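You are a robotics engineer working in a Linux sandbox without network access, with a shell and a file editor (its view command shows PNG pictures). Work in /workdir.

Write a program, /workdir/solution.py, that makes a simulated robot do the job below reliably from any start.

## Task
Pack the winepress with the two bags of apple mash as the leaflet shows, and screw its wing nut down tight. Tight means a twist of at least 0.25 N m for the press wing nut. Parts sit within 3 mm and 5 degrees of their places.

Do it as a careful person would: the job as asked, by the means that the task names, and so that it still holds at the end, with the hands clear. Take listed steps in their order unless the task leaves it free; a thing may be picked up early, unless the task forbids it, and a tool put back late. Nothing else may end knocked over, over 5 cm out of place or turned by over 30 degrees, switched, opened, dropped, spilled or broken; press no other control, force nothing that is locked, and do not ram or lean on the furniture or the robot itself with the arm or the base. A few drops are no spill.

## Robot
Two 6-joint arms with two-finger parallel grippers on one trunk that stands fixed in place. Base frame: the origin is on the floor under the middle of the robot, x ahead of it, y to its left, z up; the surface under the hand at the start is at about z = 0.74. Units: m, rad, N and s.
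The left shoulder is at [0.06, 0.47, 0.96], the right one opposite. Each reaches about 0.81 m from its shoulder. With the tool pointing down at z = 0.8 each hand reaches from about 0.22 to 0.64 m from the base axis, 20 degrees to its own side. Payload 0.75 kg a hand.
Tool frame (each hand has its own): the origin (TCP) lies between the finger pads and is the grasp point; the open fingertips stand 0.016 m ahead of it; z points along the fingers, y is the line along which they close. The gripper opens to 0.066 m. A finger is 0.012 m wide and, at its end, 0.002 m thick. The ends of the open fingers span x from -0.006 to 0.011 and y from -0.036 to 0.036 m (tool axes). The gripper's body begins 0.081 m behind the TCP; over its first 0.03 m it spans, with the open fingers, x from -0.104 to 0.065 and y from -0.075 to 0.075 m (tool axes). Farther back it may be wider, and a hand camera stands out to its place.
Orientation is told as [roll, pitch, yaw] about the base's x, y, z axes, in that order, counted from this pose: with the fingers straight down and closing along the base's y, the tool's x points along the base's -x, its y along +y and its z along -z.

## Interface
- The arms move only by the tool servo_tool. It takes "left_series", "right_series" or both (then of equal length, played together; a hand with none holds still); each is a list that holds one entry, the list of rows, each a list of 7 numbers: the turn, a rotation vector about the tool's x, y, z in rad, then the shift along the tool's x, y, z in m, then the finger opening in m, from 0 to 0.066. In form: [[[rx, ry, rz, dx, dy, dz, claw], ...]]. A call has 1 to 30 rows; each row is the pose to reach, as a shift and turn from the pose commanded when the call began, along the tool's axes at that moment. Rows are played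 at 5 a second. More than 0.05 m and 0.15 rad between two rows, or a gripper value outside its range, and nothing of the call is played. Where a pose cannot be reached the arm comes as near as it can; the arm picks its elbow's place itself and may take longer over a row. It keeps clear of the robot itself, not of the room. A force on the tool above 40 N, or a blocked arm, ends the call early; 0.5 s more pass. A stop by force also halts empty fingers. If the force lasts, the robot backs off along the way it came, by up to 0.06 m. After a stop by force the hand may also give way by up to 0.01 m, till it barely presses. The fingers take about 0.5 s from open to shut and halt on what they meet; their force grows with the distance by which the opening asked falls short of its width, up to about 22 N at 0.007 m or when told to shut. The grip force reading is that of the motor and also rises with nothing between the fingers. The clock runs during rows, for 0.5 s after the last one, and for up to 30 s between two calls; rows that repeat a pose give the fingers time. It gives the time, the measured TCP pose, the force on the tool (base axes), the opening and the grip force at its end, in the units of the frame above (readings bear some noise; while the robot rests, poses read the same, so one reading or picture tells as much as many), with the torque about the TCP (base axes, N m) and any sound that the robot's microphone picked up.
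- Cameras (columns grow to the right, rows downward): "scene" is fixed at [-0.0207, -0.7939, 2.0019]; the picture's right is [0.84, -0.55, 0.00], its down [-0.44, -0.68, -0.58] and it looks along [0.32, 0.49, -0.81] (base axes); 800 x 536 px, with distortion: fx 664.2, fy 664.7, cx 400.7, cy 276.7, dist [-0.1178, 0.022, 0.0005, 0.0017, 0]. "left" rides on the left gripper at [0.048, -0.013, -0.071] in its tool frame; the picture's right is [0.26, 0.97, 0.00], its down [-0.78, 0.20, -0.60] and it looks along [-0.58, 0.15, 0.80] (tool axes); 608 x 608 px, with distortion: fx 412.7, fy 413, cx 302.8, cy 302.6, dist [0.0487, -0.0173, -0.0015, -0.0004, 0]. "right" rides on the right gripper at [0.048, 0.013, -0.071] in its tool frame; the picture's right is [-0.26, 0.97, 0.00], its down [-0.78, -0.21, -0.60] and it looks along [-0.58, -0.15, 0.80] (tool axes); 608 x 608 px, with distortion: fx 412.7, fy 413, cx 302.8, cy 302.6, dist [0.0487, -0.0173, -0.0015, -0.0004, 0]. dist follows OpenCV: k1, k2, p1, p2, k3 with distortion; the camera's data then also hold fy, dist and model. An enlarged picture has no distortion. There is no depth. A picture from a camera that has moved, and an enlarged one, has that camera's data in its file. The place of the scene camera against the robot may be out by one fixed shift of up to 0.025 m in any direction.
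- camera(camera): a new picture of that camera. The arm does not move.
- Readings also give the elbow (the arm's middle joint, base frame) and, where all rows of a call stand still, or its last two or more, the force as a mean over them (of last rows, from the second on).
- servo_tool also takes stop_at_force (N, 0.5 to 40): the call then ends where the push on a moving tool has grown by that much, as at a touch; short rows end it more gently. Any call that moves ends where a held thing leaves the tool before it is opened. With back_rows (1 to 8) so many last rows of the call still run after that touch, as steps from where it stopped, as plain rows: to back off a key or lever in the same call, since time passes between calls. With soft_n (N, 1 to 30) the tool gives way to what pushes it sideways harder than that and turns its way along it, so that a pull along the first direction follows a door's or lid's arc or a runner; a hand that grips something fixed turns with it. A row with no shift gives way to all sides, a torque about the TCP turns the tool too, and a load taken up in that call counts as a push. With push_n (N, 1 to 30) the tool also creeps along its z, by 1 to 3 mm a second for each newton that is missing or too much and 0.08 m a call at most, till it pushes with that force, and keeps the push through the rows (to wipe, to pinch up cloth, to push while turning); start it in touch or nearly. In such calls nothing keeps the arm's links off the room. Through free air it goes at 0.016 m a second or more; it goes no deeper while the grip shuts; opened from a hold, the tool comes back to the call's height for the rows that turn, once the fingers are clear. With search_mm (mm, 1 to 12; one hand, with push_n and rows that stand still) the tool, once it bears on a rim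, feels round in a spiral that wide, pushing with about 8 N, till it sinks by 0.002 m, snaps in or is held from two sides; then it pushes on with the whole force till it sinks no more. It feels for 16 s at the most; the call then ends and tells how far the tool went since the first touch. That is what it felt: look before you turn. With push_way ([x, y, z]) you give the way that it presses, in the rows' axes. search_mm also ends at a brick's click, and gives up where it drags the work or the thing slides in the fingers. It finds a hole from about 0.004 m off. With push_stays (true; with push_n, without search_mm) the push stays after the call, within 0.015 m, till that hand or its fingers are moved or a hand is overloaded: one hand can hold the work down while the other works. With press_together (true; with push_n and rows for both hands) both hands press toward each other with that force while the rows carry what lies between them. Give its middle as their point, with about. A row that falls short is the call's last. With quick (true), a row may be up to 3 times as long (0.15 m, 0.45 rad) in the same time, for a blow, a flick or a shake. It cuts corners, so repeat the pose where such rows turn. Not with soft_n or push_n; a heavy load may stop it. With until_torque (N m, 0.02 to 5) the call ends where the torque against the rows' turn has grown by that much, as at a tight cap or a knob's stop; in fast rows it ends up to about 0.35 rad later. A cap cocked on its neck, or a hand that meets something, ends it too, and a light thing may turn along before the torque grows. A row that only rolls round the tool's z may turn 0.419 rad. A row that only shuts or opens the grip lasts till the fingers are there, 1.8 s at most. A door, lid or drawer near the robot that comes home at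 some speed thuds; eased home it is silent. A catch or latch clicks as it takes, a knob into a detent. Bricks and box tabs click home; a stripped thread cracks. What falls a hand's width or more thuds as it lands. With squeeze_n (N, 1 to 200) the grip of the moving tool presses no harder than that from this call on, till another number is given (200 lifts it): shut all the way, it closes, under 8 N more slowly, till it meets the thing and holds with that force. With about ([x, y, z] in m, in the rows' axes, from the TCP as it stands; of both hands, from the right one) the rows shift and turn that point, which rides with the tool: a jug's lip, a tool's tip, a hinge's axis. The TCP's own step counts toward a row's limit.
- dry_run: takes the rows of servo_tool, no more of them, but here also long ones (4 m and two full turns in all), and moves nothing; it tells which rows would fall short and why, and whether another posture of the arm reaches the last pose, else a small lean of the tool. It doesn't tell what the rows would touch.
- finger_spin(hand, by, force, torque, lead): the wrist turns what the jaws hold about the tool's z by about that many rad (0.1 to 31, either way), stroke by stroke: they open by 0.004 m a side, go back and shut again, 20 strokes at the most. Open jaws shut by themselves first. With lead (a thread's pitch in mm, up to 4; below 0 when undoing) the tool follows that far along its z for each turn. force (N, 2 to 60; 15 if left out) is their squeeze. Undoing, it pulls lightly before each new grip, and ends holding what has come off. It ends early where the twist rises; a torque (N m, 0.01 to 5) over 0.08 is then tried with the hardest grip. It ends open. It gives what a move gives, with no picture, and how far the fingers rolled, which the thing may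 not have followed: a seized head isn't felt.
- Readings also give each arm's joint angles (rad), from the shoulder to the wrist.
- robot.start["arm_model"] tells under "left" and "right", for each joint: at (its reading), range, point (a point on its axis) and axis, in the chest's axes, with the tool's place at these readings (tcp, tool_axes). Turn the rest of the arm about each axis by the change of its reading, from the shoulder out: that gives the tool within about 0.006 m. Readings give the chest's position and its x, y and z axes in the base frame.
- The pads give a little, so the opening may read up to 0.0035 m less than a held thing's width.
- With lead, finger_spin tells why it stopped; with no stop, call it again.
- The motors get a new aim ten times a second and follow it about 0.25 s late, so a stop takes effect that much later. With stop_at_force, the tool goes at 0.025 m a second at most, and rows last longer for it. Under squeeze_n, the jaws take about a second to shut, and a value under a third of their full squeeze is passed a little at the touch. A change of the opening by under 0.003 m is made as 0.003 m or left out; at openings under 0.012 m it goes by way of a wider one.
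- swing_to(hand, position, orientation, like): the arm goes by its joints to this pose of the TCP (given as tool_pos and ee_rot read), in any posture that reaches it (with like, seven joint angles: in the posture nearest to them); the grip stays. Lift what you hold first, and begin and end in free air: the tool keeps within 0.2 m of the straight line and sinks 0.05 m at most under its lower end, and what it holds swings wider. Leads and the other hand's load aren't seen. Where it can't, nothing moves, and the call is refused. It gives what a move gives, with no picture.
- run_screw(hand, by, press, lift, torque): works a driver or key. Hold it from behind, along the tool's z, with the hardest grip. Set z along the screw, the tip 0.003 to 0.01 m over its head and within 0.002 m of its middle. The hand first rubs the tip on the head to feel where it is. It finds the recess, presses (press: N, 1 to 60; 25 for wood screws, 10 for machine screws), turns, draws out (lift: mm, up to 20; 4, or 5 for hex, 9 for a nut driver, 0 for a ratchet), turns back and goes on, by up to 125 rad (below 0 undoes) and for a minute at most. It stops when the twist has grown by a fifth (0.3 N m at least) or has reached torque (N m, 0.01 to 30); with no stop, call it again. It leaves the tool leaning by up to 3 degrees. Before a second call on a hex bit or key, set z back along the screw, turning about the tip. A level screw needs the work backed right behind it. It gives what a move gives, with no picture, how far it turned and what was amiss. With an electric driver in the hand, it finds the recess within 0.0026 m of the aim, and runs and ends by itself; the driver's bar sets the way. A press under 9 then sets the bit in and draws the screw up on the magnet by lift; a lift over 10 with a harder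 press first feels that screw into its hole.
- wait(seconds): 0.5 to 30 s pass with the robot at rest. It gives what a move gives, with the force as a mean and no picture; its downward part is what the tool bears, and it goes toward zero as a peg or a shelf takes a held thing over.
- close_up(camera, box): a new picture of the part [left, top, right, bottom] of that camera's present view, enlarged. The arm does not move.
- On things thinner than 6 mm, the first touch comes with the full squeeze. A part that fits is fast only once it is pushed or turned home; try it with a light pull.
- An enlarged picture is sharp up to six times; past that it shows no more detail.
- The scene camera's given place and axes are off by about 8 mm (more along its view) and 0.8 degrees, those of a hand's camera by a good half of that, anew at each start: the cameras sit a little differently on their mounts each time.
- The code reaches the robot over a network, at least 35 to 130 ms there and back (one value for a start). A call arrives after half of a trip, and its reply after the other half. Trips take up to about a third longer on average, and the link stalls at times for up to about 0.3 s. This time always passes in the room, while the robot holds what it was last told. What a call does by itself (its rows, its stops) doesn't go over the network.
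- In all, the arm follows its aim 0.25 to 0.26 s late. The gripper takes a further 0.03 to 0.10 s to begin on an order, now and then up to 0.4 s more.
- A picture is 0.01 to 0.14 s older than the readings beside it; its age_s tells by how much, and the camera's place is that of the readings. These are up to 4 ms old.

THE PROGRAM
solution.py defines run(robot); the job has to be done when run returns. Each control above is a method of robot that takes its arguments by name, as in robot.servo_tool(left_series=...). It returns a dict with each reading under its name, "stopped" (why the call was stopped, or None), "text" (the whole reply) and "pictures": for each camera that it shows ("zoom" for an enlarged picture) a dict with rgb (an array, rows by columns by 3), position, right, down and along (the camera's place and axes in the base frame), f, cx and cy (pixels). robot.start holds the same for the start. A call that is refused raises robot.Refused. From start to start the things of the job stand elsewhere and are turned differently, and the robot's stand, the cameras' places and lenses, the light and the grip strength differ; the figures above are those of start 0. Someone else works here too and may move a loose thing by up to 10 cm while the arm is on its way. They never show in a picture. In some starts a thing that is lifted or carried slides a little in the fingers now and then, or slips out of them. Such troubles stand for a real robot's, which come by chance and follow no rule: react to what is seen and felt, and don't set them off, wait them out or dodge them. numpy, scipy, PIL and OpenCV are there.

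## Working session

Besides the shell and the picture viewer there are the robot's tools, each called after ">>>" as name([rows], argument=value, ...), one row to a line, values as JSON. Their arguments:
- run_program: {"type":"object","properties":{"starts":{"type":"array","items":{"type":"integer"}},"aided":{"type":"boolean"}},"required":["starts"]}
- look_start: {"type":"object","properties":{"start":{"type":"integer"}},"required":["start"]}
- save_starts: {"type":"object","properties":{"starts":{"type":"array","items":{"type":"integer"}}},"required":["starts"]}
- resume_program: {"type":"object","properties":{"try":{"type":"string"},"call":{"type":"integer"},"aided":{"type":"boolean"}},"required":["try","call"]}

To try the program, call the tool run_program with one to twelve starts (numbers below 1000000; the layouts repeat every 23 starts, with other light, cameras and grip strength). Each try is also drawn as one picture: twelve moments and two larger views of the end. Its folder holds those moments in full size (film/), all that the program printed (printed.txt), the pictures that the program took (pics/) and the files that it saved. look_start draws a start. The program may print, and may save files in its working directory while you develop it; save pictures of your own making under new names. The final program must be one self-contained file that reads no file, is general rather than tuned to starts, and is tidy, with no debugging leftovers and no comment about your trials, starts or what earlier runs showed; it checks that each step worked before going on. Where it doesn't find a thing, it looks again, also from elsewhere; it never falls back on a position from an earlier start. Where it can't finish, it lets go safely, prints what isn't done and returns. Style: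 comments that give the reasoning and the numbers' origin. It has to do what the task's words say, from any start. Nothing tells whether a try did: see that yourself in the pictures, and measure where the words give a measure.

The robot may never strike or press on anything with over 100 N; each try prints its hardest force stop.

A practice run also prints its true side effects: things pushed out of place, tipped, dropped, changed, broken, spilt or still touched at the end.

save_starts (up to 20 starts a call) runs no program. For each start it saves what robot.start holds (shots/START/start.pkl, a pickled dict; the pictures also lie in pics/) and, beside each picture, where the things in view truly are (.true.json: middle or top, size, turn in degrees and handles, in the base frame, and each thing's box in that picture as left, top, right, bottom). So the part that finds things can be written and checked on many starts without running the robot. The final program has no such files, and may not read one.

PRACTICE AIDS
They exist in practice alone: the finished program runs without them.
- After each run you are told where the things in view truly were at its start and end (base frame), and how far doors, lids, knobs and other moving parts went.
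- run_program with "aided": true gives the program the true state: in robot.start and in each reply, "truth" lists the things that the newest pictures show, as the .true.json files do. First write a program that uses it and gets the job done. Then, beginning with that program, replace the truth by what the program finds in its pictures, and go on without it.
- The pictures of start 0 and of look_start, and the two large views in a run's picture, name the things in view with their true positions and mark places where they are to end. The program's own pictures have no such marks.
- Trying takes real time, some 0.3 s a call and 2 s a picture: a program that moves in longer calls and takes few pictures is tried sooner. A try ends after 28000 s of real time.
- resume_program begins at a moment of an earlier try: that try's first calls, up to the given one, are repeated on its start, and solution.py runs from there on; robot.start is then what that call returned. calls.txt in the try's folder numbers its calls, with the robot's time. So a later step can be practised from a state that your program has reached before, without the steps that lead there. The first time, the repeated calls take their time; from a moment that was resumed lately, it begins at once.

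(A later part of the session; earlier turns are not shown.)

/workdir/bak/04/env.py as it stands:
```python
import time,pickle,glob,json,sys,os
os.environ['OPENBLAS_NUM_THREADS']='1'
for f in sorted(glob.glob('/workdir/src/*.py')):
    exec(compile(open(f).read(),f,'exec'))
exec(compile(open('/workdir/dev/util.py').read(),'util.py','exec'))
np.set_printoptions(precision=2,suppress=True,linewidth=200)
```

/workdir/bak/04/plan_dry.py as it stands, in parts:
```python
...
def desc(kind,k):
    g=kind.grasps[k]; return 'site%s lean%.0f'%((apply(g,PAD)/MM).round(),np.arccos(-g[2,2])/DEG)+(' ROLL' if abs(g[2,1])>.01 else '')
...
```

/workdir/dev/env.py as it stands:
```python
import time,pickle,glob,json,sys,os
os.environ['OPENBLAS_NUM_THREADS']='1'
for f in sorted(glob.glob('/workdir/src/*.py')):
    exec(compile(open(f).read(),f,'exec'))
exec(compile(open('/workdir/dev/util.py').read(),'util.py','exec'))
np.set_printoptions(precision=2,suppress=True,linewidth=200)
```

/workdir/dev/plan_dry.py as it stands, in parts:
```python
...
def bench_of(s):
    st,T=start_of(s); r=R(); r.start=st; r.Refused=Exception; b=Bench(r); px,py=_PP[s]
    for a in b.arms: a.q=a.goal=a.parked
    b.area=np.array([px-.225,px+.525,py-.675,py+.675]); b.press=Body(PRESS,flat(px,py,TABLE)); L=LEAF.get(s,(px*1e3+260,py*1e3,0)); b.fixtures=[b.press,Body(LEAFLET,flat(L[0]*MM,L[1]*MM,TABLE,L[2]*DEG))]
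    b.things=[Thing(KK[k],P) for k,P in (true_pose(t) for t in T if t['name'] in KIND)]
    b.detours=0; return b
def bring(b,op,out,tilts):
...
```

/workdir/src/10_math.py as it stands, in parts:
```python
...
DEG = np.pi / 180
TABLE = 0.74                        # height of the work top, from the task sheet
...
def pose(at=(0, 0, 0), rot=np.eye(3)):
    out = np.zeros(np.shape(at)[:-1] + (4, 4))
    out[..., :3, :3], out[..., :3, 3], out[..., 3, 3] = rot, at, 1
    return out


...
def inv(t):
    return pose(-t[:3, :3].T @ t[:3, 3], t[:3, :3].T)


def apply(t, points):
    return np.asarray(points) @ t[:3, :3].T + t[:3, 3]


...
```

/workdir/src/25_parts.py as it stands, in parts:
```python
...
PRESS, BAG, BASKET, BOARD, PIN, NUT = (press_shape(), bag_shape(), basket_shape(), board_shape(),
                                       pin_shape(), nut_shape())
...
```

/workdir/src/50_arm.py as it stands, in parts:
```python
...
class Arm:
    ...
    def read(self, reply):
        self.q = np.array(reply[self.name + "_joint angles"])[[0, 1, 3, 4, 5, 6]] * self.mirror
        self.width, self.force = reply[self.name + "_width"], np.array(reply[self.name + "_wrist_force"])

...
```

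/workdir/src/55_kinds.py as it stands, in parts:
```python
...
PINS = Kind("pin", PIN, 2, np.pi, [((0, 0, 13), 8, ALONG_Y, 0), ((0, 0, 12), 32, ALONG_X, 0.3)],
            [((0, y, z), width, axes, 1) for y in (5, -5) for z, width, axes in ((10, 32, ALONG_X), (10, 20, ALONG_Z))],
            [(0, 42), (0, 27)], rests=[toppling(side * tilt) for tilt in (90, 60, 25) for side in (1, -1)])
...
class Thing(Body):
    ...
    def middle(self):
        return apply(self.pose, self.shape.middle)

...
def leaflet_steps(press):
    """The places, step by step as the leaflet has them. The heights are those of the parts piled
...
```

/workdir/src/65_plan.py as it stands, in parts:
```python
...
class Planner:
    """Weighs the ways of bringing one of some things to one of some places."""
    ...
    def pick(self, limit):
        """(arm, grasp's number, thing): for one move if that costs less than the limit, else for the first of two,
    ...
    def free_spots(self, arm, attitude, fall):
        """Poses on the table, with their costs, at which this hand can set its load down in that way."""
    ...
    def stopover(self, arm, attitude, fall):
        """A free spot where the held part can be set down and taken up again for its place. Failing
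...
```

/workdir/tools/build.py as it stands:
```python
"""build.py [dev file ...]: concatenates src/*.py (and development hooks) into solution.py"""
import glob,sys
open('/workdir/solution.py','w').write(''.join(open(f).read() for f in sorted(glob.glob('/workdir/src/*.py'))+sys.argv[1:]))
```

```bash
cd /workdir; cat src/50_arm.py src/75_crank.py
```

```text
# ---------------------------------------------------------------- the arms

# Link lengths, the upper arm's kink and the joints' ranges (less a margin), from robot.start["arm_model"].
# The wrist's pitch is kept from straight, where its two rolls could not be told apart.
UPPER, FORE, HAND, KINK = 0.30594, 0.3, 0.2, 0.1974
LOWEST = np.array([-2.9, -1.7, 0.62, -2.6, 0.22, -2.98])
HIGHEST = np.array([2.9, 1.17, 2.95, 2.6, 2.12, 2.98])
RESERVE = np.array([[0.15, 0.1, 0.2, 0.3, 0.15, 0.05], [0.15, 0.04, 0.04, 0.3, 0.04, 0.05]])
WIDE_OPEN = 0.066
EMPTY = 3 * MM                      # shut fingers that read less hold nothing
BEARING = 11                        # N: friction alone reads less
COUNT = 0.00153                     # one step of a joint's encoder, rad
STIFFNESS = np.array([100, 300, 220, 30, 60, 30])       # N m / rad, roughly, from leaning on a stop


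class Trouble(Exception):
    """A step did not work out; the caller may try it again."""


def forward(q):
    """Elbow, wrist and tool pose, counted from the shoulder, for joint angles [..., 6]."""
    waist = about(2, q[..., 0])
    elbow = UPPER * (waist @ about(1, q[..., 1] + KINK))[..., 2]
    fore = waist @ about(1, q[..., 1] + q[..., 2])
    wrist = elbow + FORE * fore[..., 2]
    rot = fore @ about(2, q[..., 3]) @ about(1, q[..., 4]) @ about(2, q[..., 5])
    return elbow, wrist, pose(wrist + HAND * rot[..., 2], rot)


def inverse(tool):
    """The joint angles for tool poses; a pose out of reach gives a straight elbow."""
    x, y, z = np.moveaxis(tool[..., :3, 3] - HAND * tool[..., :3, 2], -1, 0)
    bend = np.arccos(np.clip((x * x + y * y + z * z - UPPER ** 2 - FORE ** 2) / (2 * UPPER * FORE), -1, 1))
    waist = np.arctan2(y, x)
    lean = np.arctan2(np.hypot(x, y), z) - np.arctan2(FORE * np.sin(bend), UPPER + FORE * np.cos(bend))
    m = about(1, -lean - bend) @ about(2, -waist) @ tool[..., :3, :3]
    return np.stack([waist, lean - KINK, bend + KINK, np.arctan2(m[..., 1, 2], m[..., 0, 2]),
                     np.arccos(np.clip(m[..., 2, 2], -1, 1)), np.arctan2(m[..., 2, 1], -m[..., 2, 0])], -1)


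def jacobian(q):
    """How the TCP shifts with each joint."""
    tools = forward(q + np.vstack([np.zeros(6), 1e-5 * np.eye(6)]))[2]
    return (tools[1:, :3, 3] - tools[0, :3, 3]).T / 1e-5


def reachable(q, reserve=0.0):
    """`reserve` is the share of RESERVE that may be drawn on."""
    return ((q > LOWEST - reserve * RESERVE[0]) & (q < HIGHEST + reserve * RESERVE[1])).all(-1)


def strides(q):
    """The steps between postures, each as a share of what one row may move."""
    tool = forward(q)[2]
    cosine = ((tool[1:, :3, :3] * tool[:-1, :3, :3]).sum((1, 2)) - 1) / 2
    return np.maximum(norm(np.diff(tool[:, :3, 3], axis=0)) / 0.05, np.arccos(np.clip(cosine, -1, 1)) / 0.15)


def between(path, spacing):
    """The path through joint space, filled in so that no joint steps farther than `spacing`."""
    legs = [np.linspace(a, b, int(abs(b - a).max() / spacing) + 2)[1:] for a, b in zip(path, path[1:])]
    return np.vstack([path[:1], *legs])


class Arm:
    """One arm: where its tool truly is for a reading, and how to get it to a pose despite friction.
    Joint angles are kept as read, mirrored for the left arm so that one model serves both."""

    def __init__(self, robot, name):
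        self.robot, self.name, self.side = robot, name, 1 if name == "left" else -1
        self.mirror = np.array([-self.side, 1, 1, -self.side, 1, -self.side])
        self.shoulder = pose((0.06, 0.47 * self.side, 0.96))
        self.parked = np.array([-1.7 * self.side, -0.4, 1.97, 0, 1.57, 0])     # over the plinth, out of all pictures' way
        self.read(robot.start)
        stated = Rotation.from_euler("xyz", robot.start[name + "_ee_rot"]).as_matrix() @ np.diag([-1, 1, -1])
        self.given_mount = inv(pose(robot.start[name + "_tool_pos"], stated)) @ stated_pose(robot.start["pictures"][name])
        # What the readings get wrong: six joint offsets, the pose of the base, that of the camera.
        self.errors, self.sightings = np.zeros(18), []
        self.fix = np.eye(4)                # what the latest picture adds to that, good only nearby
        self.opening, self.load, self.grip = WIDE_OPEN, None, np.eye(4)
        self.goal, self.way, self.learnt = self.q.copy(), np.zeros(6), np.zeros((2, 6))
        self.palm, self.sent, self.watching = palm_shape(self.side), None, False

    def read(self, reply):
        self.q = np.array(reply[self.name + "_joint angles"])[[0, 1, 3, 4, 5, 6]] * self.mirror
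        self.width, self.force = reply[self.name + "_width"], np.array(reply[self.name + "_wrist_force"])

    # -- the calibrated model

    @property
    def base(self):
        return self.fix @ self.shoulder @ step(self.errors[6:12])

    @property
    def mount(self):
        return self.given_mount @ step(self.errors[12:])

    def tool(self, q=None):
        return self.base @ forward((self.q if q is None else q) + self.errors[:6])[2]

    def joints(self, tool):
        return inverse(inv(self.base) @ tool) - self.errors[:6]

    def calibrate(self):
        """Fit the errors to the sightings: (reading, camera pose, information), where a sighting
        without a reading is that of the camera against its own fingers."""
        spread = np.r_[[0.05] * 6, 0.03, 0.03, 0.004, 0.006, 0.006, 0.03, [0.007] * 3, [0.012] * 3]
        floor = np.diag(np.r_[[0.5 * MM] * 3, [0.1 * DEG] * 3] ** 2)
        roots = [np.linalg.inv(np.linalg.cholesky(np.linalg.inv(information + np.eye(6)) + floor))
                 for _, _, information in self.sightings]

        def misses(e):
            base, mount = self.shoulder @ step(e[6:12]), self.given_mount @ step(e[12:])
            rows = [root @ step_of(inv(seen) @ (mount if q is None else base @ forward(q + e[:6])[2] @ mount))
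                    for (q, seen, _), root in zip(self.sightings, roots)]
            return np.concatenate(rows + [e / spread])

        self.errors = least_squares(misses, self.errors, x_scale=spread, loss="soft_l1", f_scale=2.0).x
        self.fix = np.eye(4)
        return norm(misses(self.errors)[:-18].reshape(-1, 6))

    def fingers(self, frame, shapes=FAT_FINGERS, rough=None, width=None):
        return [Body(shapes[side], frame @ flat(y=side * (width or self.width) / 2), rough=rough) for side in (1, -1)]

    def bodies(self, q=None, width=None):
        """The arm as the other one has to reckon with it, and as it may stand in a camera's way."""
        q = self.q if q is None else q
        tool, (elbow, wrist, _) = self.tool(q), forward(q + self.errors[:6])
        chain = [*apply(self.base, [(0, 0, -0.2), (0, 0, 0), elbow, wrist]), apply(tool, (0, 0, -0.15))]
        parts = self.fingers(tool, width=width) + [Body(self.palm, tool)]
        for a, b in zip(chain, chain[1:]):
            axis = unit(b - a)
            across = unit(np.cross(axis, (0.6, 0.8, 0.01)))
            parts.append(Body(limb_shape(round(norm(b - a), 2)), pose(a, np.c_[across, np.cross(axis, across), axis])))
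        return parts

    # -- moving

    def lead(self, q, way):
        """How far the command has to run ahead of joints that move the given way (-1 or 1 each).
        Sag and friction were measured by stepping the joints to and fro; at the shoulder both
        grow with the weight's moment. What a move shows beyond that is kept in `learnt`."""
        elbow, wrist, _ = forward(q)
        moment = 6.7 * UPPER * np.sin(q[1] + KINK) + 10.9 * np.hypot(*wrist[:2])
        sag = np.array([0, 0.002 + 0.0032 * moment, 0.0055, 0, 0, 0])
        friction = np.array([0.003, 0.005 + 0.0011 * moment, 0.008, 0.003, 0.004, 0.003])
        return way * friction - sag + self.learnt[(way > 0).astype(int), np.arange(6)]

    def anchor(self):
        """Rows count from the commanded pose, which is not told at the start or after a stop.
        A swing to where the arm already is makes it known."""
        self.goal, self.way = self.q.copy(), np.zeros(6)
        self.learnt[:] = 0
        aim = self.q + self.lead(self.q, self.way)
        self.sent = self.shoulder @ forward(aim)[2]
        angles = Rotation.from_matrix(self.sent[:3, :3] @ np.diag([-1, 1, -1])).as_euler("xyz")
        try:
            self.read(self.robot.swing_to(hand=self.name, position=self.sent[:3, 3].tolist(), orientation=angles.tolist(),
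                                          like=np.insert(aim * self.mirror, 2, 0).tolist()))
            self.anchored = True
        except self.robot.Refused:
            self.anchored = False

    def play(self, tools, **options):
        """Send commanded poses as rows. Returns why the robot stopped, if it did."""
        for first in range(0, len(tools), 30):
            rows = [np.r_[np.roll(step_of(inv(self.sent) @ t), 3), self.opening].tolist() for t in tools[first:first + 30]]
            try:
                reply = self.robot.servo_tool(**{self.name + "_series": [rows]}, **options)
            except self.robot.Refused as refusal:
                return str(refusal)
            self.read(reply)
            self.sent = tools[first:first + 30][-1]
            if reply["stopped"]:
                self.goal, self.way, self.anchored = self.q.copy(), np.zeros(6), False
                self.sent = self.shoulder @ forward(self.q)[2]
                return reply["stopped"]
        return None

    def follow(self, path, pace=0.8, free=True, **options):
        """Run through joint waypoints, easing in and out. `pace` is a share of the top speed; a
        move that is not `free` may end in touch, so its end says nothing about friction."""
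        fine = between(np.vstack([self.goal, path]), 0.02)
        run = np.r_[0, np.cumsum(strides(fine) + 1e-9)]
        count = int(run[-1] / pace + 2 * min(run[-1] / pace, 1)) + 1
        speeds = np.minimum(np.minimum(np.arange(count) + 1, count - np.arange(count)), 3)
        stations = np.stack([np.interp(np.cumsum(speeds) / speeds.sum() * run[-1], run, joint) for joint in fine.T], 1)
        aims, turned_at, before = [inverse(inv(self.shoulder) @ self.sent)], self.q.copy(), self.q
        self.learnt *= np.exp(-run[-1] / 20)
        for q in stations:
            going = abs(q - turned_at) > 0.6 * COUNT
            self.way, turned_at = np.where(going, np.sign(q - turned_at), self.way), np.where(going, q, turned_at)
            aim = q + self.lead(q, self.way)
            aims += list(np.linspace(aims[-1], aim, int(strides(np.array([aims[-1], aim]))[0] / 0.92) + 2)[1:])
        stopped = self.play(self.shoulder @ forward(np.array(aims[1:] + aims[-1:]))[2], **options)
        if stopped:
            raise Trouble(f"the {self.name} arm was stopped: {stopped}")
        self.goal = stations[-1]
        short = self.goal - self.q
        if free:
            moved, row = abs(self.q - before) > 1.5 * COUNT, (self.way > 0).astype(int)
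            self.learnt[row, np.arange(6)] += np.clip(short, -0.01, 0.01)
            self.learnt[1 - row, np.arange(6)] += 0.5 * moved * np.clip(short, -0.01, 0.01)
            self.learnt = np.clip(self.learnt, -0.025, 0.025)
            if abs(short).max() > 0.08:
                raise Trouble(f"the {self.name} arm fell short of its goal")

    def line(self, end, start=None):
        """Joint waypoints for a straight move of the tool, or None if it can't be made."""
        start = self.tool(self.goal) if start is None else start
        shift, swing = end[:3, 3] - start[:3, 3], turn_of(end[:3, :3] @ start[:3, :3].T)
        shares = np.linspace(0, 1, int(max(norm(shift) / 0.01, norm(swing) / 0.05)) + 2)[:, None]
        path = self.joints(pose(start[:3, 3] + shares * shift, Rotation.from_rotvec(shares * swing).as_matrix() @ start[:3, :3]))
        return path if reachable(path, 1).all() and abs(np.diff(path, axis=0)).max() < 0.5 else None

    def slide_to(self, end, pace=0.3, within=None, free=True):
        """Move the tool straight to a pose and, if asked, creep on till it reads `within` of it
        or bears on something."""
        path = self.line(end)
        if path is None:
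            raise Trouble(f"the {self.name} arm can't reach there")
        self.follow(path[1:], pace, free)
        for _ in range(4 if within else 0):
            miss = step_of(inv(end) @ self.tool())
            if norm(miss[:3]) + 0.04 * norm(miss[3:]) < within or norm(self.force) > BEARING:
                break
            self.follow(path[-1:], pace)

    def set_fingers(self, opening, **options):
        self.opening = float(np.clip(opening, 0, WIDE_OPEN))
        self.play(np.array([self.sent] * 3), **options)


# ---------------------------------------------------------------- screwing the nut down

WING = 24.9 * MM                    # height of the wings' axis above the nut's underside
LEVER = 42 * MM                     # where the finger pushes a wing: just inside its knob
PITCH = 1.8 * MM                    # of the spindle's thread
SEAT = TABLE + 206 * MM             # top of the upper blocks
STROKE_END = 60 * DEG               # a stroke runs from 60 degrees before the near side to 120 after it
TIGHT = 0.40                        # N m: well over the 0.25 asked, and short of dragging the blocks round


class Crank:
    """Turns the nut by pushing a wing round with the shut fingertips, half a turn at a stroke and
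    always on the side towards the arm. The press is too far off for a hand to stand upright over
    it, but this way the hand may lean. `way` is 1 to screw down and -1 to undo; angles count from
    the far side of the spindle and fall as the finger goes on."""

    def __init__(self, bench, nut, way):
        self.bench, self.nut, self.way, self.height = bench, nut, way, nut.pose[2, 3]
        self.axis, offers = bench.press.pose[:3, 3] * (1, 1, 0), []
        for arm in bench.arms:
            self.heading = np.arctan2(*(self.axis - arm.base[:3, 3])[1::-1])
            for lean in np.arange(0, 53, 4):
                for roll in np.arange(0, 360, 45):
                    self.rot = about(2, self.heading) @ about(1, -lean * DEG) @ DOWN @ about(2, roll * DEG)
                    tools = self.tools(STROKE_END + np.arange(-1, 16) * 15 * DEG)
                    tools = np.vstack([tools, backed(tools[::-1], 50 * MM)])
                    cost = strain(arm, tools[:, None])[0] + (lean / 30) ** 2 + abs(arm.joints(tools)[0, 5]) / 10
                    if cost < np.inf and carry(tools, arm.palm.corners)[..., 2].min() > self.height + 20 * MM:
                        offers.append((cost, arm, self.rot, self.heading))
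        if not offers:
            raise Trouble("no hand reaches round the wing nut")
        _, self.arm, self.rot, self.heading = min(offers, key=lambda offer: offer[0])
        self.idle = []              # (angle, twist read) while the nut runs freely: the arm's own friction

    def wing(self, angles):
        """The direction of a wing at these angles, and the way back along its path."""
        axes = about(2, self.heading + self.way * np.asarray(angles))
        return axes[..., 0], self.way * axes[..., 1]

    def tools(self, angles):
        """The tool's poses that touch a wing at these angles from behind, 12 mm from the tip.
        There the wing's axis and the fingers' are 12 mm apart."""
        out = self.wing(angles)[0]
        touch = self.axis + LEVER * out + (self.height + WING) * UP - self.way * 12 * MM * unit(np.cross(self.rot[:, 2], out))
        return pose(touch - self.rot @ (PAD[0], 0, 2 * MM), self.rot)

    def see_nut(self, angles):
        """Find the nut's height and turn, from above both ends of the stroke."""
        bench, arm, nut, views = self.bench, self.arm, self.nut, []
        for angle in angles:
            bench.travel(arm, arm.joints(backed(self.tools(STROKE_END + angle), 70 * MM)))
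            views += bench.views_of_press(arm, nut)
        results = []
        for yaw in np.arange(9) * 20 * DEG:
            nut.expect(flat(*self.axis[:2], self.height, yaw), spread_of(0.5, 3, 0.5, 10))
            results.append((np.prod(support(fit(views, [nut], (10, 4, 1.5)), nut)), nut.pose))
        nut.expect(max(results, key=lambda result: result[0])[1])
        self.height = nut.pose[2, 3]
        if support(fit(views, [nut], (1.5,)), nut)[1] < 0.55:
            bench.lose(nut)
            raise Trouble("the wing nut is not seen on the spindle")

    def begin(self):
        self.bench.park(self.bench.other(self.arm))
        self.arm.opening = 0
        self.see_nut((0, np.pi))
        self.engage()

    def finish(self):
        self.disengage()
        self.see_nut((np.pi, 0))

    def engage(self):
        """Come down well behind the wing that is next."""
        arm, wing = self.arm, self.way * (yaw_of(self.nut.pose) - self.heading)
        self.angle = STROKE_END + (wing - STROKE_END - 10 * DEG) % np.pi + 45 * DEG
        arm.slide_to(backed(self.tools(self.angle), 50 * MM), 0.5)
        arm.slide_to(self.tools(self.angle), 0.25, free=False)
        self.advance(30 * DEG)

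    def disengage(self):
        self.arm.slide_to(self.tools(self.angle + 25 * DEG), 0.15, free=False)
        self.arm.slide_to(backed(self.arm.tool(self.arm.goal), 50 * MM), 0.4)

    def advance(self, by, force=0.0, **options):
        """Move the finger on from where it is, with `force` on top. Returns how far it went."""
        arm, before = self.arm, self.angle
        path = arm.joints(self.tools(np.linspace(before, before - by, int(by / (8 * DEG)) + 2)[1:]))
        arm.follow(path - force * jacobian(path[-1]).T @ self.wing(before - by)[1] / STIFFNESS, 0.2, free=False, **options)
        angles = before + np.arange(-by / DEG - 20, 20, 0.25) * DEG
        self.angle = angles[norm((self.tools(angles) - arm.tool())[:, :3, 3]).argmin()]
        return before - self.angle

    def push(self, by, force=0.0, **options):
        """Push the wing on, beginning a new stroke if need be. Returns how far it went, and the twist read."""
        if self.angle < STROKE_END + 5 * DEG:
            self.disengage()
            self.engage()
        went = self.advance(min(by, self.angle - STROKE_END + 5 * DEG), force, **options)
        self.height = max(self.height - self.way * PITCH * went / (2 * np.pi), SEAT)
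        self.nut.expect(flat(*self.axis[:2], self.height, self.heading + self.way * self.angle))
        return went, LEVER * self.arm.force @ self.wing(self.angle)[1]

    def edge_on(self):
        """Go on in steps so short that the arm can't strip the thread, pushing harder by degrees
        where the nut holds back. Yields how far each went, and the twist less the arm's friction."""
        force = 0.0
        for _ in range(240):
            went, twist = self.push(6 * DEG, force)
            nearby = [idle for angle, idle in self.idle if abs(angle - self.angle) < 25 * DEG]
            yield went, twist - np.clip(np.median(nearby or [0.2]), 0.1, 0.3)
            force = force + 1.5 if went < 3.5 * DEG else max(force - 1.5 * (went > 6 * DEG), 0)
            if force > 30:
                raise Trouble("the finger is stuck at the wing nut")
        raise Trouble("the wing nut does not come tight")

    def screw_down(self):
        self.begin()
        # Till the last turn the steps are long, with a stop in case the pile is higher than it should be.
        while self.height > SEAT + 1.2 * PITCH:
            _, twist = self.push(40 * DEG, stop_at_force=15)
            self.idle.append((self.angle, twist))
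        twist = next(twist for went, twist in self.edge_on() if twist > TIGHT and went < 6 * DEG)
        self.finish()
        if self.height > SEAT + 3 * MM:
            raise Trouble("the wing nut is held up above the blocks")
        return twist

    def undo(self, height):
        self.begin()
        loose = max(self.height, SEAT) + PITCH / 6
        next(step for step in self.edge_on() if self.height > loose)
        while self.height < height:
            self.push(40 * DEG, stop_at_force=15)
        self.finish()
```

```bash
cd /workdir; cat src/25_parts.py; cat dev/hook.py; cat dev/off.py
```

```text
# ---------------------------------------------------------------- the things (mm, measured in pictures)

def press_shape():
    """Origin on the table under the spindle, the spout towards -x, the rib along y. Pieces reach
    into one another, because a hollow corner shows only as a soft shadow and makes a poor edge."""
    rib = [[(-1.5, y, 51), (1.5, y, 51), (1.5, y, 67.5), (0, y, 72), (-1.5, y, 67.5)] for y in (-80, 80)]
    pieces = [(RED, lathe([(83.5, 49.5), (88, 56)], 24)), (RED, lathe([(55, 51), (55, 60.5), (52.1, 64)], 40)),
              (RED, rib), (BLACK, lathe([(6.7, 55), (6.7, 226.5), (5, 228.6)], 16))]
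    pieces += [(RED, rings) for rings in hoop([(85, 70), (90, 70), (90, 57), (85, 51)], 0, 2 * np.pi, 48)]
    leg = [box(88, 100, -8.1, 8.1, 5.5, 0)[0], box(51, 74, -8.1, 8.1, 49.5, 0)[0]]
    for angle in (0, 120 * DEG, -120 * DEG):
        pieces += [(RED, turned(rings, (0, 0, angle))) for rings in (box(84.8, 121.3, -12.4, 12.4, 0, 5.5), leg)]
    return Shape(pieces + [(RED, box(-108, -89, -5.5, 5.5, 47, 54.5)), (RED, box(-115.5, -107, -5.5, 5.5, 37.5, 48.5))])


def bag_shape():
    """As for all half-round parts: origin under the middle of the arc, which bulges along x."""
    levels = ((46.5, 12.8, 0), (51.5, 11, 6.2), (52.2, 9.9, 59.6), (50, 11.5, 65.5), (44, 13.9, 68.3))
    return Shape([(CLOTH, [[(x + 0.4, 0.98 * y, z) for x, y in segment(r, cut, 15)] for r, cut, z in levels])])


def basket_shape():
    pieces = [(WOOD, turned(box(57.4, 65, -9.1, 9.1, 0, 89.6), (0, 0, a))) for a in STAVES]
    for low, high in ((15.8, 30), (72, 86)):
        band = [(65.9, low), (67.5, low), (67.5, high), (65.9, high)]
        pieces += [(RED, rings) for rings in hoop(band, -85.8 * DEG, 85.8 * DEG, 16)]
    return Shape(pieces + [(RED, lathe([(6.85, 70), (6.85, 90)], 16, SOCKET[0], side * SOCKET[1])) for side in (1, -1)])


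def board_shape():
    wing = [(2, 8.7)] + arc(55.1, 9.1 * DEG, 87.9 * DEG, 9)
    outlines = wing, [(x, -y) for x, y in wing], [(9, 8.7), (9, -8.7)] + arc(55.1, -9.1 * DEG, 9.1 * DEG, 3)
    return Shape([(BROWN, prism(outline, 0, 13.3)) for outline in outlines]
                 + [(BROWN, box(19.6, 37.2, -38.9, 38.9, 13.3, 29.3))])


def pin_shape():
    """Origin under the head, which is wide along x; the two prongs hang below."""
    head = [(-15.8, 0), (15.8, 0), (15.8, 16.7), (12, 19.9), (-12, 19.9), (-15.8, 16.7)]
    return Shape([(BLACK, [[(x, y, z) for x, z in head] for y in (-3.7, 3.7)])]
                 + [(BLACK, lathe([(2.2, -24), (2.2, 0)], 12, side * SOCKET[0], 0)) for side in (1, -1)])


def nut_shape():
    """Origin under the flange, the wings along x."""
    pieces = [lathe([(34.1, 0), (34.1, 3.8), (15.5, 7.1)], 32), lathe([(15.5, 7.1), (15.5, 33.6)], 24)]
    for profile in ([(5.4, 10), (5.4, 47)], [(5.4, 46), (7.9, 51.4), (8, 57), (4, 61)]):
        pieces += [turned(lathe(profile, 12), (0, side * np.pi / 2, 0)) + (0, 0, 24.9) for side in (1, -1)]
    return Shape([(BLACK, rings) for rings in pieces])


def finger_pieces(side, fat=0.0):
    """In the tool's axes, with the gripping face at y = 0, and fatter all round if asked."""
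    levels = ((-1.3, 8.7, 0, 1.7, 14), (-15.3, 16.3, 3.9, 19.5, -25), (-25, 22, 6, 24, -52))
    rings = np.array([box(x0 - fat, x1 + fat, y0 - fat, y1 + fat, z + fat, 0)[0]
                      for x0, x1, y0, y1, z in levels]) * (1, side, 1)
    return [(BLACK, rings[:2]), (BLACK, rings[1:]), (BLACK, np.array(box(-25, 31, 6, 24, -74, -42)) * (1, side, 1))]


def palm_shape(side):
    """Rail, motor, the housing behind the hand and the hand camera on its stalk."""
    boxes = ((-21, 21, -75, 75, -100, -74), (-39, 22, -30, 30, -165, -86), (-114, -39, -26, 26, -142, -96),
             (21, 65, -13 * side - 13, -13 * side + 13, -96, -73))
    return Shape([(BLACK, box(*b)) for b in boxes])


@lru_cache
def limb_shape(length):
    return Shape([(BLACK, lathe([(42, -25), (42, length / MM + 25)], 8))])


STAVES = np.linspace(-75, 75, 8) * DEG
SOCKET = (10.8, 75.5)
PRESS, BAG, BASKET, BOARD, PIN, NUT = (press_shape(), bag_shape(), basket_shape(), board_shape(),
                                       pin_shape(), nut_shape())
BLOCK = Shape([(WOOD, box(-42.3, 42.3, -11.9, 11.9, 0.3, 21.5))])        # 85 x 24 x 22, less its rounded edges
HOLDER = Shape([(WOOD, box(-50, 50, -26, 26, 0, 30))])
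FULL_HOLDER = Shape([(WOOD, box(-50, 50, -26, 26, 0, 30))] + [(BLACK, box(x - 4, x + 4, -16, 16, 30, 50)) for x in (26, -26)])
HOLES = [flat(x * MM, 0, 30 * MM, np.pi / 2) for x in (26, -26)]      # where the pins stand in their holder
FINGERS, FAT_FINGERS = ({side: Shape(finger_pieces(side, fat)) for side in (1, -1)} for fat in (0.0, 1.2))
FINGER_TIPS, FINGER_ROOTS = ({side: Shape(finger_pieces(side)[part]) for side in (1, -1)} for part in (slice(1), slice(1, 3)))
# An A3 sheet that leans back by 30 degrees, in strips so that its slope shows in the height map.
LEAFLET = Shape([(PAPER, [box(x, 151, -210, 210, z, z)[0] for x, z in ((0.577 * low, low), (0.577 * low + 25, low + 43))])
                 for low in range(0, 257, 43)])


# ==== development hooks ====
import pickle, time, json, os, traceback
np.set_printoptions(precision=2, suppress=True, linewidth=200)
exec(open('/workdir/dev/util.py').read())
_PP = pickle.load(open('/workdir/dev/presses.pkl', 'rb'))
_START = int(os.getcwd().split('start')[-1].split('_')[0]) if 'start' in os.getcwd() else -1
class _D: n = 0; truth = []; bench = None; t = 0; calls = 0; t0 = time.time()
_log = open('log.txt', 'w')
def note(*a): print('[%d %.0f]' % (_D.calls, _D.t), *a, file=_log, flush=True)
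class _Robot:
    def __init__(s, r): s.r = r; s.start = r.start; s.Refused = r.Refused
    def __getattr__(s, name):
        def call(**k):
            _D.calls += 1
            try: rep = getattr(s.r, name)(**k)
            except s.Refused as e: note('REFUSED', name, str(e)[:300]); raise
            if 'truth' in rep and name in ('camera', 'close_up'): _D.truth = rep['truth']
            _D.t = rep.get('t', _D.t); _D.last = rep
            for line in rep.get('text', '').split('\n'):
                if any(w in line.lower() for w in ('sound', 'heard', 'thud', 'crack', 'click')): note('SOUND', line[:200])
            if rep.get('stopped'): note('STOPPED', name, rep['stopped'])
            return rep
        return call
def _to_world():
    p = _D.bench.press.pose
    return p @ inv(flat(*(_PP[_START % 23] if _START % 23 in _PP else np.round(p[:2, 3] / .05) * .05), TABLE))
def _err(thing, at=None):
    at = thing.pose if at is None else at
    c = [_to_world() @ true_pose(t)[1] for t in _D.truth if t['name'] in KIND and KIND[t['name']] is thing.shape]
    if not c: return '?'
    T = min(c, key=lambda T: norm(apply(T, thing.shape.middle) - apply(at, thing.shape.middle)))
    d = (apply(at, thing.shape.middle) - apply(T, thing.shape.middle)) @ T[:3, :3] / MM
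    return '(%.1f %.1f %.1f | %.1f t%.1f)' % (*d, wrap(yaw_of(inv(T) @ at), thing.kind.period) / DEG, np.arccos(min(at[2, 2], 1)) / DEG)
_fit = fit
def fit(views, bodies, reaches=(12, 5)):
    every = _fit(views, bodies, reaches); _D.n += 1
    cv2.imwrite('f%04d.jpg' % _D.n, draw(every[-1]) if len(every) != 2 else tile([draw(l) for l in every], 2), [cv2.IMWRITE_JPEG_QUALITY, 85]); _D.every = every
    return every
def after(cls, name):
    def deco(f):
        orig = getattr(cls, name)
        def wrapped(*a, **k):
            r = orig(*a, **k); f(r, *a, **k); return r
        setattr(cls, name, wrapped)
    return deco
_binit = Bench.__init__
def _init(s, robot): _D.bench = s; _binit(s, robot if isinstance(robot, _Robot) else _Robot(robot))
Bench.__init__ = _init
@after(Bench, 'find_parts')
def _(r, b, *a, **k):
    note('survey f%d press' % _D.n, b.press.pose[:2, 3], '%.1f' % (yaw_of(b.press.pose) / DEG), 'area', b.area, 'cpu %.0f' % time.process_time(), 'missing', [k.name for k in KINDS if b.missing(k)])
    for t in b.things: note('   ', t.kind.name, t.middle, _err(t))
@after(Bench, 'set_up')
def _(r, b):
    b.overview(); note('set up; errors', ' '.join(t.kind.name[:3] + _err(t) for t in b.things), 'area', b.area, 'cpu %.0f' % time.process_time())
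@after(Packer, 'press_home')
def _(r, p, arm, target): note(' pressed', _dev(arm.load.pose, target, arm.load.shape), 'true', _true_dev(arm.load, target))
@after(Packer, 'centre')
def _(r, p, arm, target): note(' centred', _dev(arm.load.pose, target, arm.load.shape), 'true', _true_dev(arm.load, target))
@after(Packer, 'set_straight')
def _(r, p, *a): note('SET STRAIGHT')
@after(Packer, 'take_off')
def _(r, p, t): note('TOOK OFF', t.kind.name)
@after(Bench, 'watch')
def _(r, b, arm, targets):
    o = b.other(arm); d = (o.tool() @ o.mount)[:3, 3] - apply(targets[-1], arm.load.shape.middle); note('  watch', o.watching, (d / MM).round())
@after(Bench, 'check_press')
def _(r, b): note('CHECKED')
@after(Bench, 'survey')
def _(r, b): note('survey done; missing', [k.name for k in KINDS if b.missing(k)], 'cpu %.0f' % time.process_time())
@after(Bench, 'lose')
def _(r, b, t): note('LOSE', t.kind.name, t.middle)
def _tru(kind, m):
    c = [t for t in _D.truth if KIND.get(t['name']) is kind.shape]
    if not c: return '?'
    t = min(c, key=lambda t: norm(apply(_to_world(), t['centre']) - m)); return '%s tilt %s' % (((m - apply(_to_world(), t['centre'])) / MM).round(), t.get('tilt'))
@after(Bench, 'look_round')
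def _(views, b, spot, *a):
    note('EXAMINE', spot, len(views)); _D.n += 1
    if views: cv2.imwrite('e%04d.jpg' % _D.n, tile([v.rgb[..., ::-1].clip(0, 255).astype(np.uint8) for v in views], 3)); _dump('exam_%d.pkl' % _D.calls, (b, views, spot, _D.truth))
@after(Bench, 'make_out')
def _(t, b, kind, views, spot):
    note('MADE OUT f%d' % _D.n, kind.name, t and '%s up %s err %s' % (t.middle, t.pose[2, :3], _tru(kind, t.middle)))
@after(Packer, 'set_down')
def _(r, p, arm, *a): note('SET DOWN', r)
@after(Packer, 'hand_over')
def _(r, p, arm, *a): note('HANDED OVER')
@after(Arm, 'calibrate')
def _(r, a):
    m = np.concatenate([l.match for l in _D.every])
    note('calib f%d' % _D.n, a.name, '%d %.2f' % (len(m), (m > .5).mean()), 'res', r.round(1), 'j', (a.errors[:6] / DEG).round(1), 'b', (a.errors[6:9] / MM).round(0), (a.errors[9:12] / DEG).round(1), 'm', (a.errors[12:15] / MM).round(1), (a.errors[15:] / DEG).round(1))
_tinit = Trouble.__init__
def _t(s, *a): note('TROUBLE f%d' % _D.n, *a); _tinit(s, *a)
Trouble.__init__ = _t
def _sup(*b): return '%d %.2f' % support(_D.every, *b)
def _dev(at, target, shape):
    d = inv(target) @ at
    return '<%.1f %.1f %.1f | %.1f %.1f %.1f>' % (*((apply(d, shape.middle) - shape.middle) / MM), *(turn_of(d[:3, :3]) / DEG))
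def _true_dev(thing, target):
    c = [_to_world() @ true_pose(t)[1] for t in _D.truth if t['name'] in KIND and KIND[t['name']] is thing.shape]
    if not c: return '?'
    T = min(c, key=lambda T: norm(apply(T, thing.shape.middle) - apply(target, thing.shape.middle)))
    if thing.kind.period < 4 and abs(wrap(yaw_of(inv(target) @ T))) > 1.6: T = T @ flat(yaw=np.pi)
    tt = min([t for t in _D.truth if t['name'] in KIND and KIND[t['name']] is thing.shape], key=lambda t: norm(apply(_to_world(), t['centre']) - apply(T, thing.shape.middle)))
    return _dev(T, target, thing.shape).replace('| 0.0 0.0', '|').replace('| -0.0 0.0', '|').replace('| 0.0 -0.0', '|').replace('| -0.0 -0.0', '|') + ('tilt%s' % tt['tilt'] if tt.get('tilt') else '')
_locate = Bench.locate
def _l(b, thing, views, *a):
    try: _locate(b, thing, views, *a)
    finally: note('  locate f%d' % _D.n, thing.kind.name, _sup(thing), 'err', _err(thing))
Bench.locate = _l
@after(Bench, 'views_of_press')
def _(r, b, arm, *a):
    m = _D.every[0].match; t = arm.tool()[:3, 3]
    _D.fixnote = 'f%d %d %.2f fix %s %.2f' % (_D.n, len(m), (m > .5).mean() if len(m) else 0, ((t - apply(inv(arm.fix), t)) / MM).round(1), norm(turn_of(arm.fix[:3, :3])) / DEG)
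@after(Bench, 'see_load')
def _(r, b, arm, views):
    note('  load f%d' % _D.n, '%s %.2f' % (r, arm.grip_seen), 'slid', _dev(arm.grip, _D.lay, arm.load.shape), 'err', _err(arm.load), getattr(_D, 'fixnote', ''), 'w %.1f' % (arm.width / MM), 'F', arm.force); _D.fixnote = ''
_squared = squared_up
def squared_up(*a): _D.lay = _squared(*a); return _D.lay
@after(Packer, 'guide')
def _(r, p, arm, target, *a): note(' guided' if r else ' CAUGHT', _dev(arm.load.pose, target, arm.load.shape), 'true', _true_dev(arm.load, target))
_inspect = Bench.inspect
def _i(b, t, views):
    try: return _inspect(b, t, views)
    finally:
        T = t.place.target(t.place.nearest_turn(t.pose))
        note('PUT f%d' % _D.n, t.kind.name, t.resting, _sup(t), _dev(t.pose, T, t.shape), 'TRUE', _true_dev(t, T), 'real %.0f' % (time.time() - _D.t0))
Bench.inspect = _i
def _nut(): return [(t['foot_top_z'][0], t['yaw'], t.get('tilt')) for t in _D.truth if 'nut' in t['name']]
@after(Crank, 'see_nut')
def _(r, c, *a): note('NUT f%d' % _D.n, c.arm.name, 'lean %.0f' % (np.arccos(-c.rot[2, 2]) / DEG), _sup(c.nut), 'z %.1f yaw %.0f' % ((c.height - TABLE) / MM, yaw_of(c.nut.pose) / DEG), _nut())
@after(Crank, 'push')
def _(r, c, by, force=0, **k): note('  crank %.0f F %.1f: angle %.0f went %.1f twist %.2f' % (by / DEG, force, c.angle / DEG, r[0] / DEG, r[1]), c.arm.force)
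@after(Bench, 'undisturbed')
def _(r, b):
    if not r: note('TROUBLE disturbed')
@after(Planner, 'pick')
def _(r, p, *a, **k):
    if r is None: return
    g = p.kind.grasps[r[1]]
    note('PICK', p.kind.name, r[0].name, r[2].middle, 'site', (apply(g, PAD) / MM).round(), 'lean %.0f' % (np.arccos(-(r[2].pose @ g)[2, 2]) / DEG), '' if p.kind.true[r[1]] else 'ROLL')

_D.moves = []
_follow = Arm.follow
def _f(a, path, pace=0.8, free=True, **k):
    q0 = a.q.copy(); _follow(a, path, pace, free, **k)
    _D.moves.append((a.name, q0, a.goal.copy(), inverse(inv(a.shoulder) @ a.sent), a.q.copy(), a.way.copy(), a.load and a.load.kind.name, free, a.force.copy(), _D.calls))
Arm.follow = _f
# ---- practice drops: the fingers are opened on the way
_INJECT = float(open('/workdir/dev/inject.txt').read()) * (2300 <= _START < 4600); _luck = np.random.default_rng(_START + 1000); _dropped = set()
_travel = Bench.travel
def _drop(b, arm, goal):
    arm.fix = np.eye(4); path = between([arm.goal, *b.room(arm, alone=False).route(goal)], 0.02); path = path[1:int(len(path) * _luck.uniform(.15, .85)) + 4]
    if len(path) > 6: arm.follow(path[:-5], .35)
    t = arm.tool(arm.goal); low = apply(t @ arm.grip, arm.load.shape.corners)[:, 2].min() - TABLE
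    for _ in range(5 if _luck.random() < .6 else 0):
        line = arm.line(pose(t[:3, 3], turn(_luck.normal(0, .2, 3)) @ t[:3, :3]))
        if line is not None and b.room(arm).clearance(line, arm.width, arm.grip, arm.load.shape).min() > .008: arm.follow(line[1:], .5); break
    note('INJECT', arm.load.kind.name, arm.tool()[:3, 3], 'above table %.0f' % (low / MM))
    arm.opening = min(arm.width + .004 + .008 * _luck.random(), WIDE_OPEN); arm.follow(path[-5:] - path[-6:][0] + arm.goal, .35)
    arm.anchored = False; raise Trouble('practice drop')
def _tr(b, arm, goal, *a):
    key = sum(t.place is not None for t in b.things)
    if arm.load and getattr(_D, 'drop_now', False): _D.drop_now = False; _drop(b, arm, goal)
    if arm.load and key not in _dropped:
        _dropped.add(key)
        if _luck.random() < _INJECT: _drop(b, arm, goal)
    _travel(b, arm, goal, *a)
Bench.travel = _tr
def drop_all(robot):
    b = Bench(robot); b.set_up(); P = Packer(b)
    for places in [b.steps[k] for k in (6, 4, 2, 3, 0, 1)]:
        for thing in [t for t in b.things if t.kind is places[0].kind][:2]:
            try:
                if thing not in b.things: continue
                P.planner = Planner(b, [thing], places); offer = P.planner.pick(12)
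                if offer is None: continue
                P.take(*offer); _D.drop_now = True; P.deliver(offer[0])
            except Trouble:
                _D.drop_now = False
                for _ in range(2):
                    try: P.recover(); break
                    except Trouble: pass
    checkpoint(P)
# ---- checkpoints
import io
def _globals():
    g = {}
    for k, v in list(globals().items()):
        if isinstance(v, (Shape, Kind)): g[k] = v
        if isinstance(v, type) and k[0] != '_': g[k] = v
    return g
def checkpoint(obj): _dump('state_%d.pkl' % _D.calls, obj); note('checkpoint', _D.calls)
def _dump(path, obj):
    names = {id(v): k for k, v in _globals().items()}
    class P(pickle.Pickler):
        def persistent_id(s, o): return 'robot' if isinstance(o, _Robot) else 'Planner' if isinstance(o, Planner) else names.get(id(o))
    with open(path, 'wb') as f: P(f).dump(obj)
def restore(path, robot):
    r = _Robot(robot); g = _globals()
    class U(pickle.Unpickler):
        def persistent_load(s, k): return r if k == 'robot' else g[k]
    _D.calls = int(path.split('_')[-1][:-4])
    o = U(open(path, 'rb')).load(); _D.bench = o[0] if isinstance(o, tuple) else getattr(o, 'bench', o)
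    for a in _D.bench.arms: a.__dict__.setdefault('watching', False)
    _D.bench.__dict__.setdefault('lost', [])
    if isinstance(o, Packer): o.__dict__.setdefault('failures', 0)
    for t in _D.bench.things: t.__dict__.setdefault('inspected', t.pose)
    for p in sum(getattr(_D.bench, 'steps', []), []): p.lead = 1.5 * (p.lead > 0)
    return o
_D.views = []
@after(Bench, 'look')
def _(view, b, arm, spot):
    _D.views.append(dict(call=_D.calls, arm=arm.name, q=arm.q.copy(), tool=inv(arm.fix) @ arm.tool(), mount=arm.mount, width=arm.width, view=view.camera, load=arm.load and arm.load.kind.name, grip=arm.grip, truth=_D.truth, other=b.other(arm).q.copy(),
                         press=b.press.pose, things=[(t.kind.name, t.pose, bool(t.place), t is arm.load) for t in b.things]))
def dump_views():
    pickle.dump(_D.moves, open('moves.pkl', 'wb'))
    for v in _D.views: v['view'] = getattr(v['view'], 'pose', v['view'])
    pickle.dump((_D.views, [(a.errors, a.given_mount, a.sightings) for a in _D.bench.arms]), open('views.pkl', 'wb'))
@after(Packer, 'next_move')
def _(r, p, *a): checkpoint(p)
@after(Packer, 'recover')
def _(r, p, *a): checkpoint(p)
@after(Packer, '__init__')
def _(r, p, *a): _D.packer = p; checkpoint(p)
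_run = run
def run(robot):
    try:
        if robot.start.get('t', 0) > 1:
            P = _D.packer = restore(open('/workdir/dev/resume.txt').read().strip(), robot)
            try: P.pack()
            except Trouble as e: print('Stopping', e)
            P.stand_back(); P.report()
        elif _START >= 4600: drop_all(robot)
        else: _run(robot)
        b = _D.bench; b.overview(); seen = list(_D.truth)
        for v in reversed(_D.views):
            seen += [t for t in v['truth'] if not any(t['name'] == u['name'] and norm(np.subtract(t['centre'], u['centre'])) < .012 for u in seen)]
        _D.truth = seen
        if seen: note('FINAL', ' '.join(t.kind.name[:3] + _true_dev(t, t.place.target(t.place.nearest_turn(t.pose))).replace('.0', '') for t in b.things if t.place))
    except Exception: note(traceback.format_exc())
    dump_views(); note('done real %.0f cpu %.0f' % (time.time() - _D.t0, time.process_time()))
# offline: load src + hook, restore a checkpoint
import os,sys,glob,time
os.environ['OPENBLAS_NUM_THREADS']='1'
os.makedirs('/tmp/off_start0',exist_ok=True); os.chdir('/tmp/off_start0')
for f in sorted(glob.glob('/workdir/src/*.py'))+['/workdir/dev/hook.py']: exec(compile(open(f).read(),f,'exec'))
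class _Fake:
    start={}; Refused=Exception
def load(run,call): return restore(glob.glob('/workdir/runs/%s*/state_%d.pkl'%(run,call))[0],_Fake())
def desc(kind,k):
    g=kind.grasps[k]; return 'site%s z%s x%s'%((apply(g,PAD)/MM).round(),g[:3,2].round(2),g[:3,0].round(1))
```

```bash
cd /workdir; python3 tools/build.py dev/hook.py; cat > /tmp/p16.py <<'E'
exec(open('/workdir/dev/plan_dry.py').read().split("if __name__")[0])
b=bench_of(16); steps=leaflet_steps(b.press.pose); out=[]; tl=[]
for places in steps[:2]:
    for it in range(8):
        op=[p for p in places if not any(t.place is p for t in b.things)]
        if op: bring(b,op,out,tl)
places=steps[2]
for it in range(4):
    op=[p for p in places if not any(t.place is p for t in b.things)]
    if not op: break
    try: bring(b,op,out,tl)
    except Trouble as e: print(e); break
    print(out[-1],[(t.middle.round(3),t.pose[2,:3].round(2)) for t in b.things if t.kind is PINS])
pickle.dump([(t.kind.name,t.pose,None if not t.place else [i for i,p in enumerate(sum(steps,[])) if p is t.place][0]) for t in b.things],open('/tmp/p16.pkl','wb'))
E
time python3 /tmp/p16.py
```

```text
pin r20 [(array([ 0.5 , -0.08,  0.88]), array([0., 0., 1.])), (array([ 0.38, -0.18,  0.77]), array([0., 0., 1.]))]
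pin r0 FERRY25 [(array([ 0.5 , -0.08,  0.88]), array([0., 0., 1.])), (array([ 0.46, -0.16,  0.74]), array([0., 1., 0.]))]
no grasp
real	0m15.227s
user	0m14.885s
sys	0m0.232s
```

```bash
cd /workdir; cat > /tmp/p16b.py <<'E'
exec(open('/workdir/dev/plan_dry.py').read().split("if __name__")[0])
b=bench_of(16); steps=leaflet_steps(b.press.pose); out=[]; tl=[]
for places in steps[:2]:
    for it in range(8):
        op=[p for p in places if not any(t.place is p for t in b.things)]
        if op: bring(b,op,out,tl)
places=steps[2]
bring(b,places,out,tl)
op=[p for p in places if not any(t.place is p for t in b.things)]
print(b.press.pose[:3,3], op[0].frame[:3,3])
pl=Planner(b,[t for t in b.things if t.kind is PINS and not t.place],op)
print(len(pl.endings), [(round(c,1),a.name,desc(PINS,k)) for c,a,k,p,t in sorted(pl.endings,key=lambda e:e[0])[:8]])
arm,k,thing=pl.pick(12); print(arm.name,desc(PINS,k),thing.middle)
arm.load=thing; arm.grip=inv(PINS.grasps[k]); arm.width=PINS.widths[k]
_ch=cheapest
def cheapest(offers,s,tries=150):
    r=_ch(offers,s,tries); print('   cheapest',len(offers),r[0]); return r
for att,fall in PINS.rests:
    poses,down=pl.free_spots(arm,att,fall); print('tilt',np.arccos(att[2,2])/DEG,len(poses))
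    P=pl.stopover(arm,att,fall)
    if P is not None: L=P@fall; print(apply(L,PIN.middle), apply(L,PIN.corners)[:,2].min()-TABLE, apply(P,PIN.corners)[:,2].min()-TABLE)
E
time python3 /tmp/p16b.py
```

```text
[ 0.5  -0.    0.74] [0.5  0.08 0.89]
114 [(np.float64(0.3), 'left', 'site[ 0.  0. 13.] z[-0.47  0.   -0.88] x[-0.9  0.   0.5]'), (np.float64(0.3), 'left', 'site[ 0.  0. 13.] z[ 0.47  0.   -0.88] x[0.9 0.  0.5]'), (np.float64(0.4), 'left', 'site[ 0.  0. 13.] z[-0.34  0.   -0.94] x[-0.9  0.   0.3]'), (np.float64(0.4), 'left', 'site[ 0.  0. 13.] z[ 0.34  0.   -0.94] x[0.9 0.  0.3]'), (np.float64(0.4), 'left', 'site[ 0.  0. 13.] z[-0.47  0.   -0.88] x[ 0.9  0.  -0.5]'), (np.float64(0.4), 'left', 'site[ 0.  0. 13.] z[ 0.47  0.   -0.88] x[-0.9  0.  -0.5]'), (np.float64(0.5), 'left', 'site[ 0.  0. 13.] z[-0.34  0.   -0.94] x[ 0.9  0.  -0.3]'), (np.float64(0.5), 'left', 'site[ 0.  0. 13.] z[ 0.34  0.   -0.94] x[-0.9  0.  -0.3]')]
right site[ 0.  0. 13.] z[ 0.  0. -1.] x[-1.  0.  0.] [ 0.38 -0.18  0.77]
tilt 90.0 0
   cheapest 0 inf
   cheapest 0 inf
tilt 90.0 0
   cheapest 0 inf
   cheapest 0 inf
tilt 59.99999999999999 871
   cheapest 345 inf
   cheapest 125 inf
tilt 59.99999999999999 841
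   cheapest 325 inf
   cheapest 121 inf
tilt 25.000000000000004 1093
   cheapest 317 inf
   cheapest 157 0.903691184327274
[ 0.46 -0.16  0.74] -0.0027702398241704618 0.0
tilt 25.000000000000004 1039
   cheapest 358 inf
   cheapest 149 0.9419265323621316
[ 0.36 -0.05  0.74] -0.0027702398241704618 0.0
real	0m16.471s
user	0m16.211s
sys	0m0.256s
```

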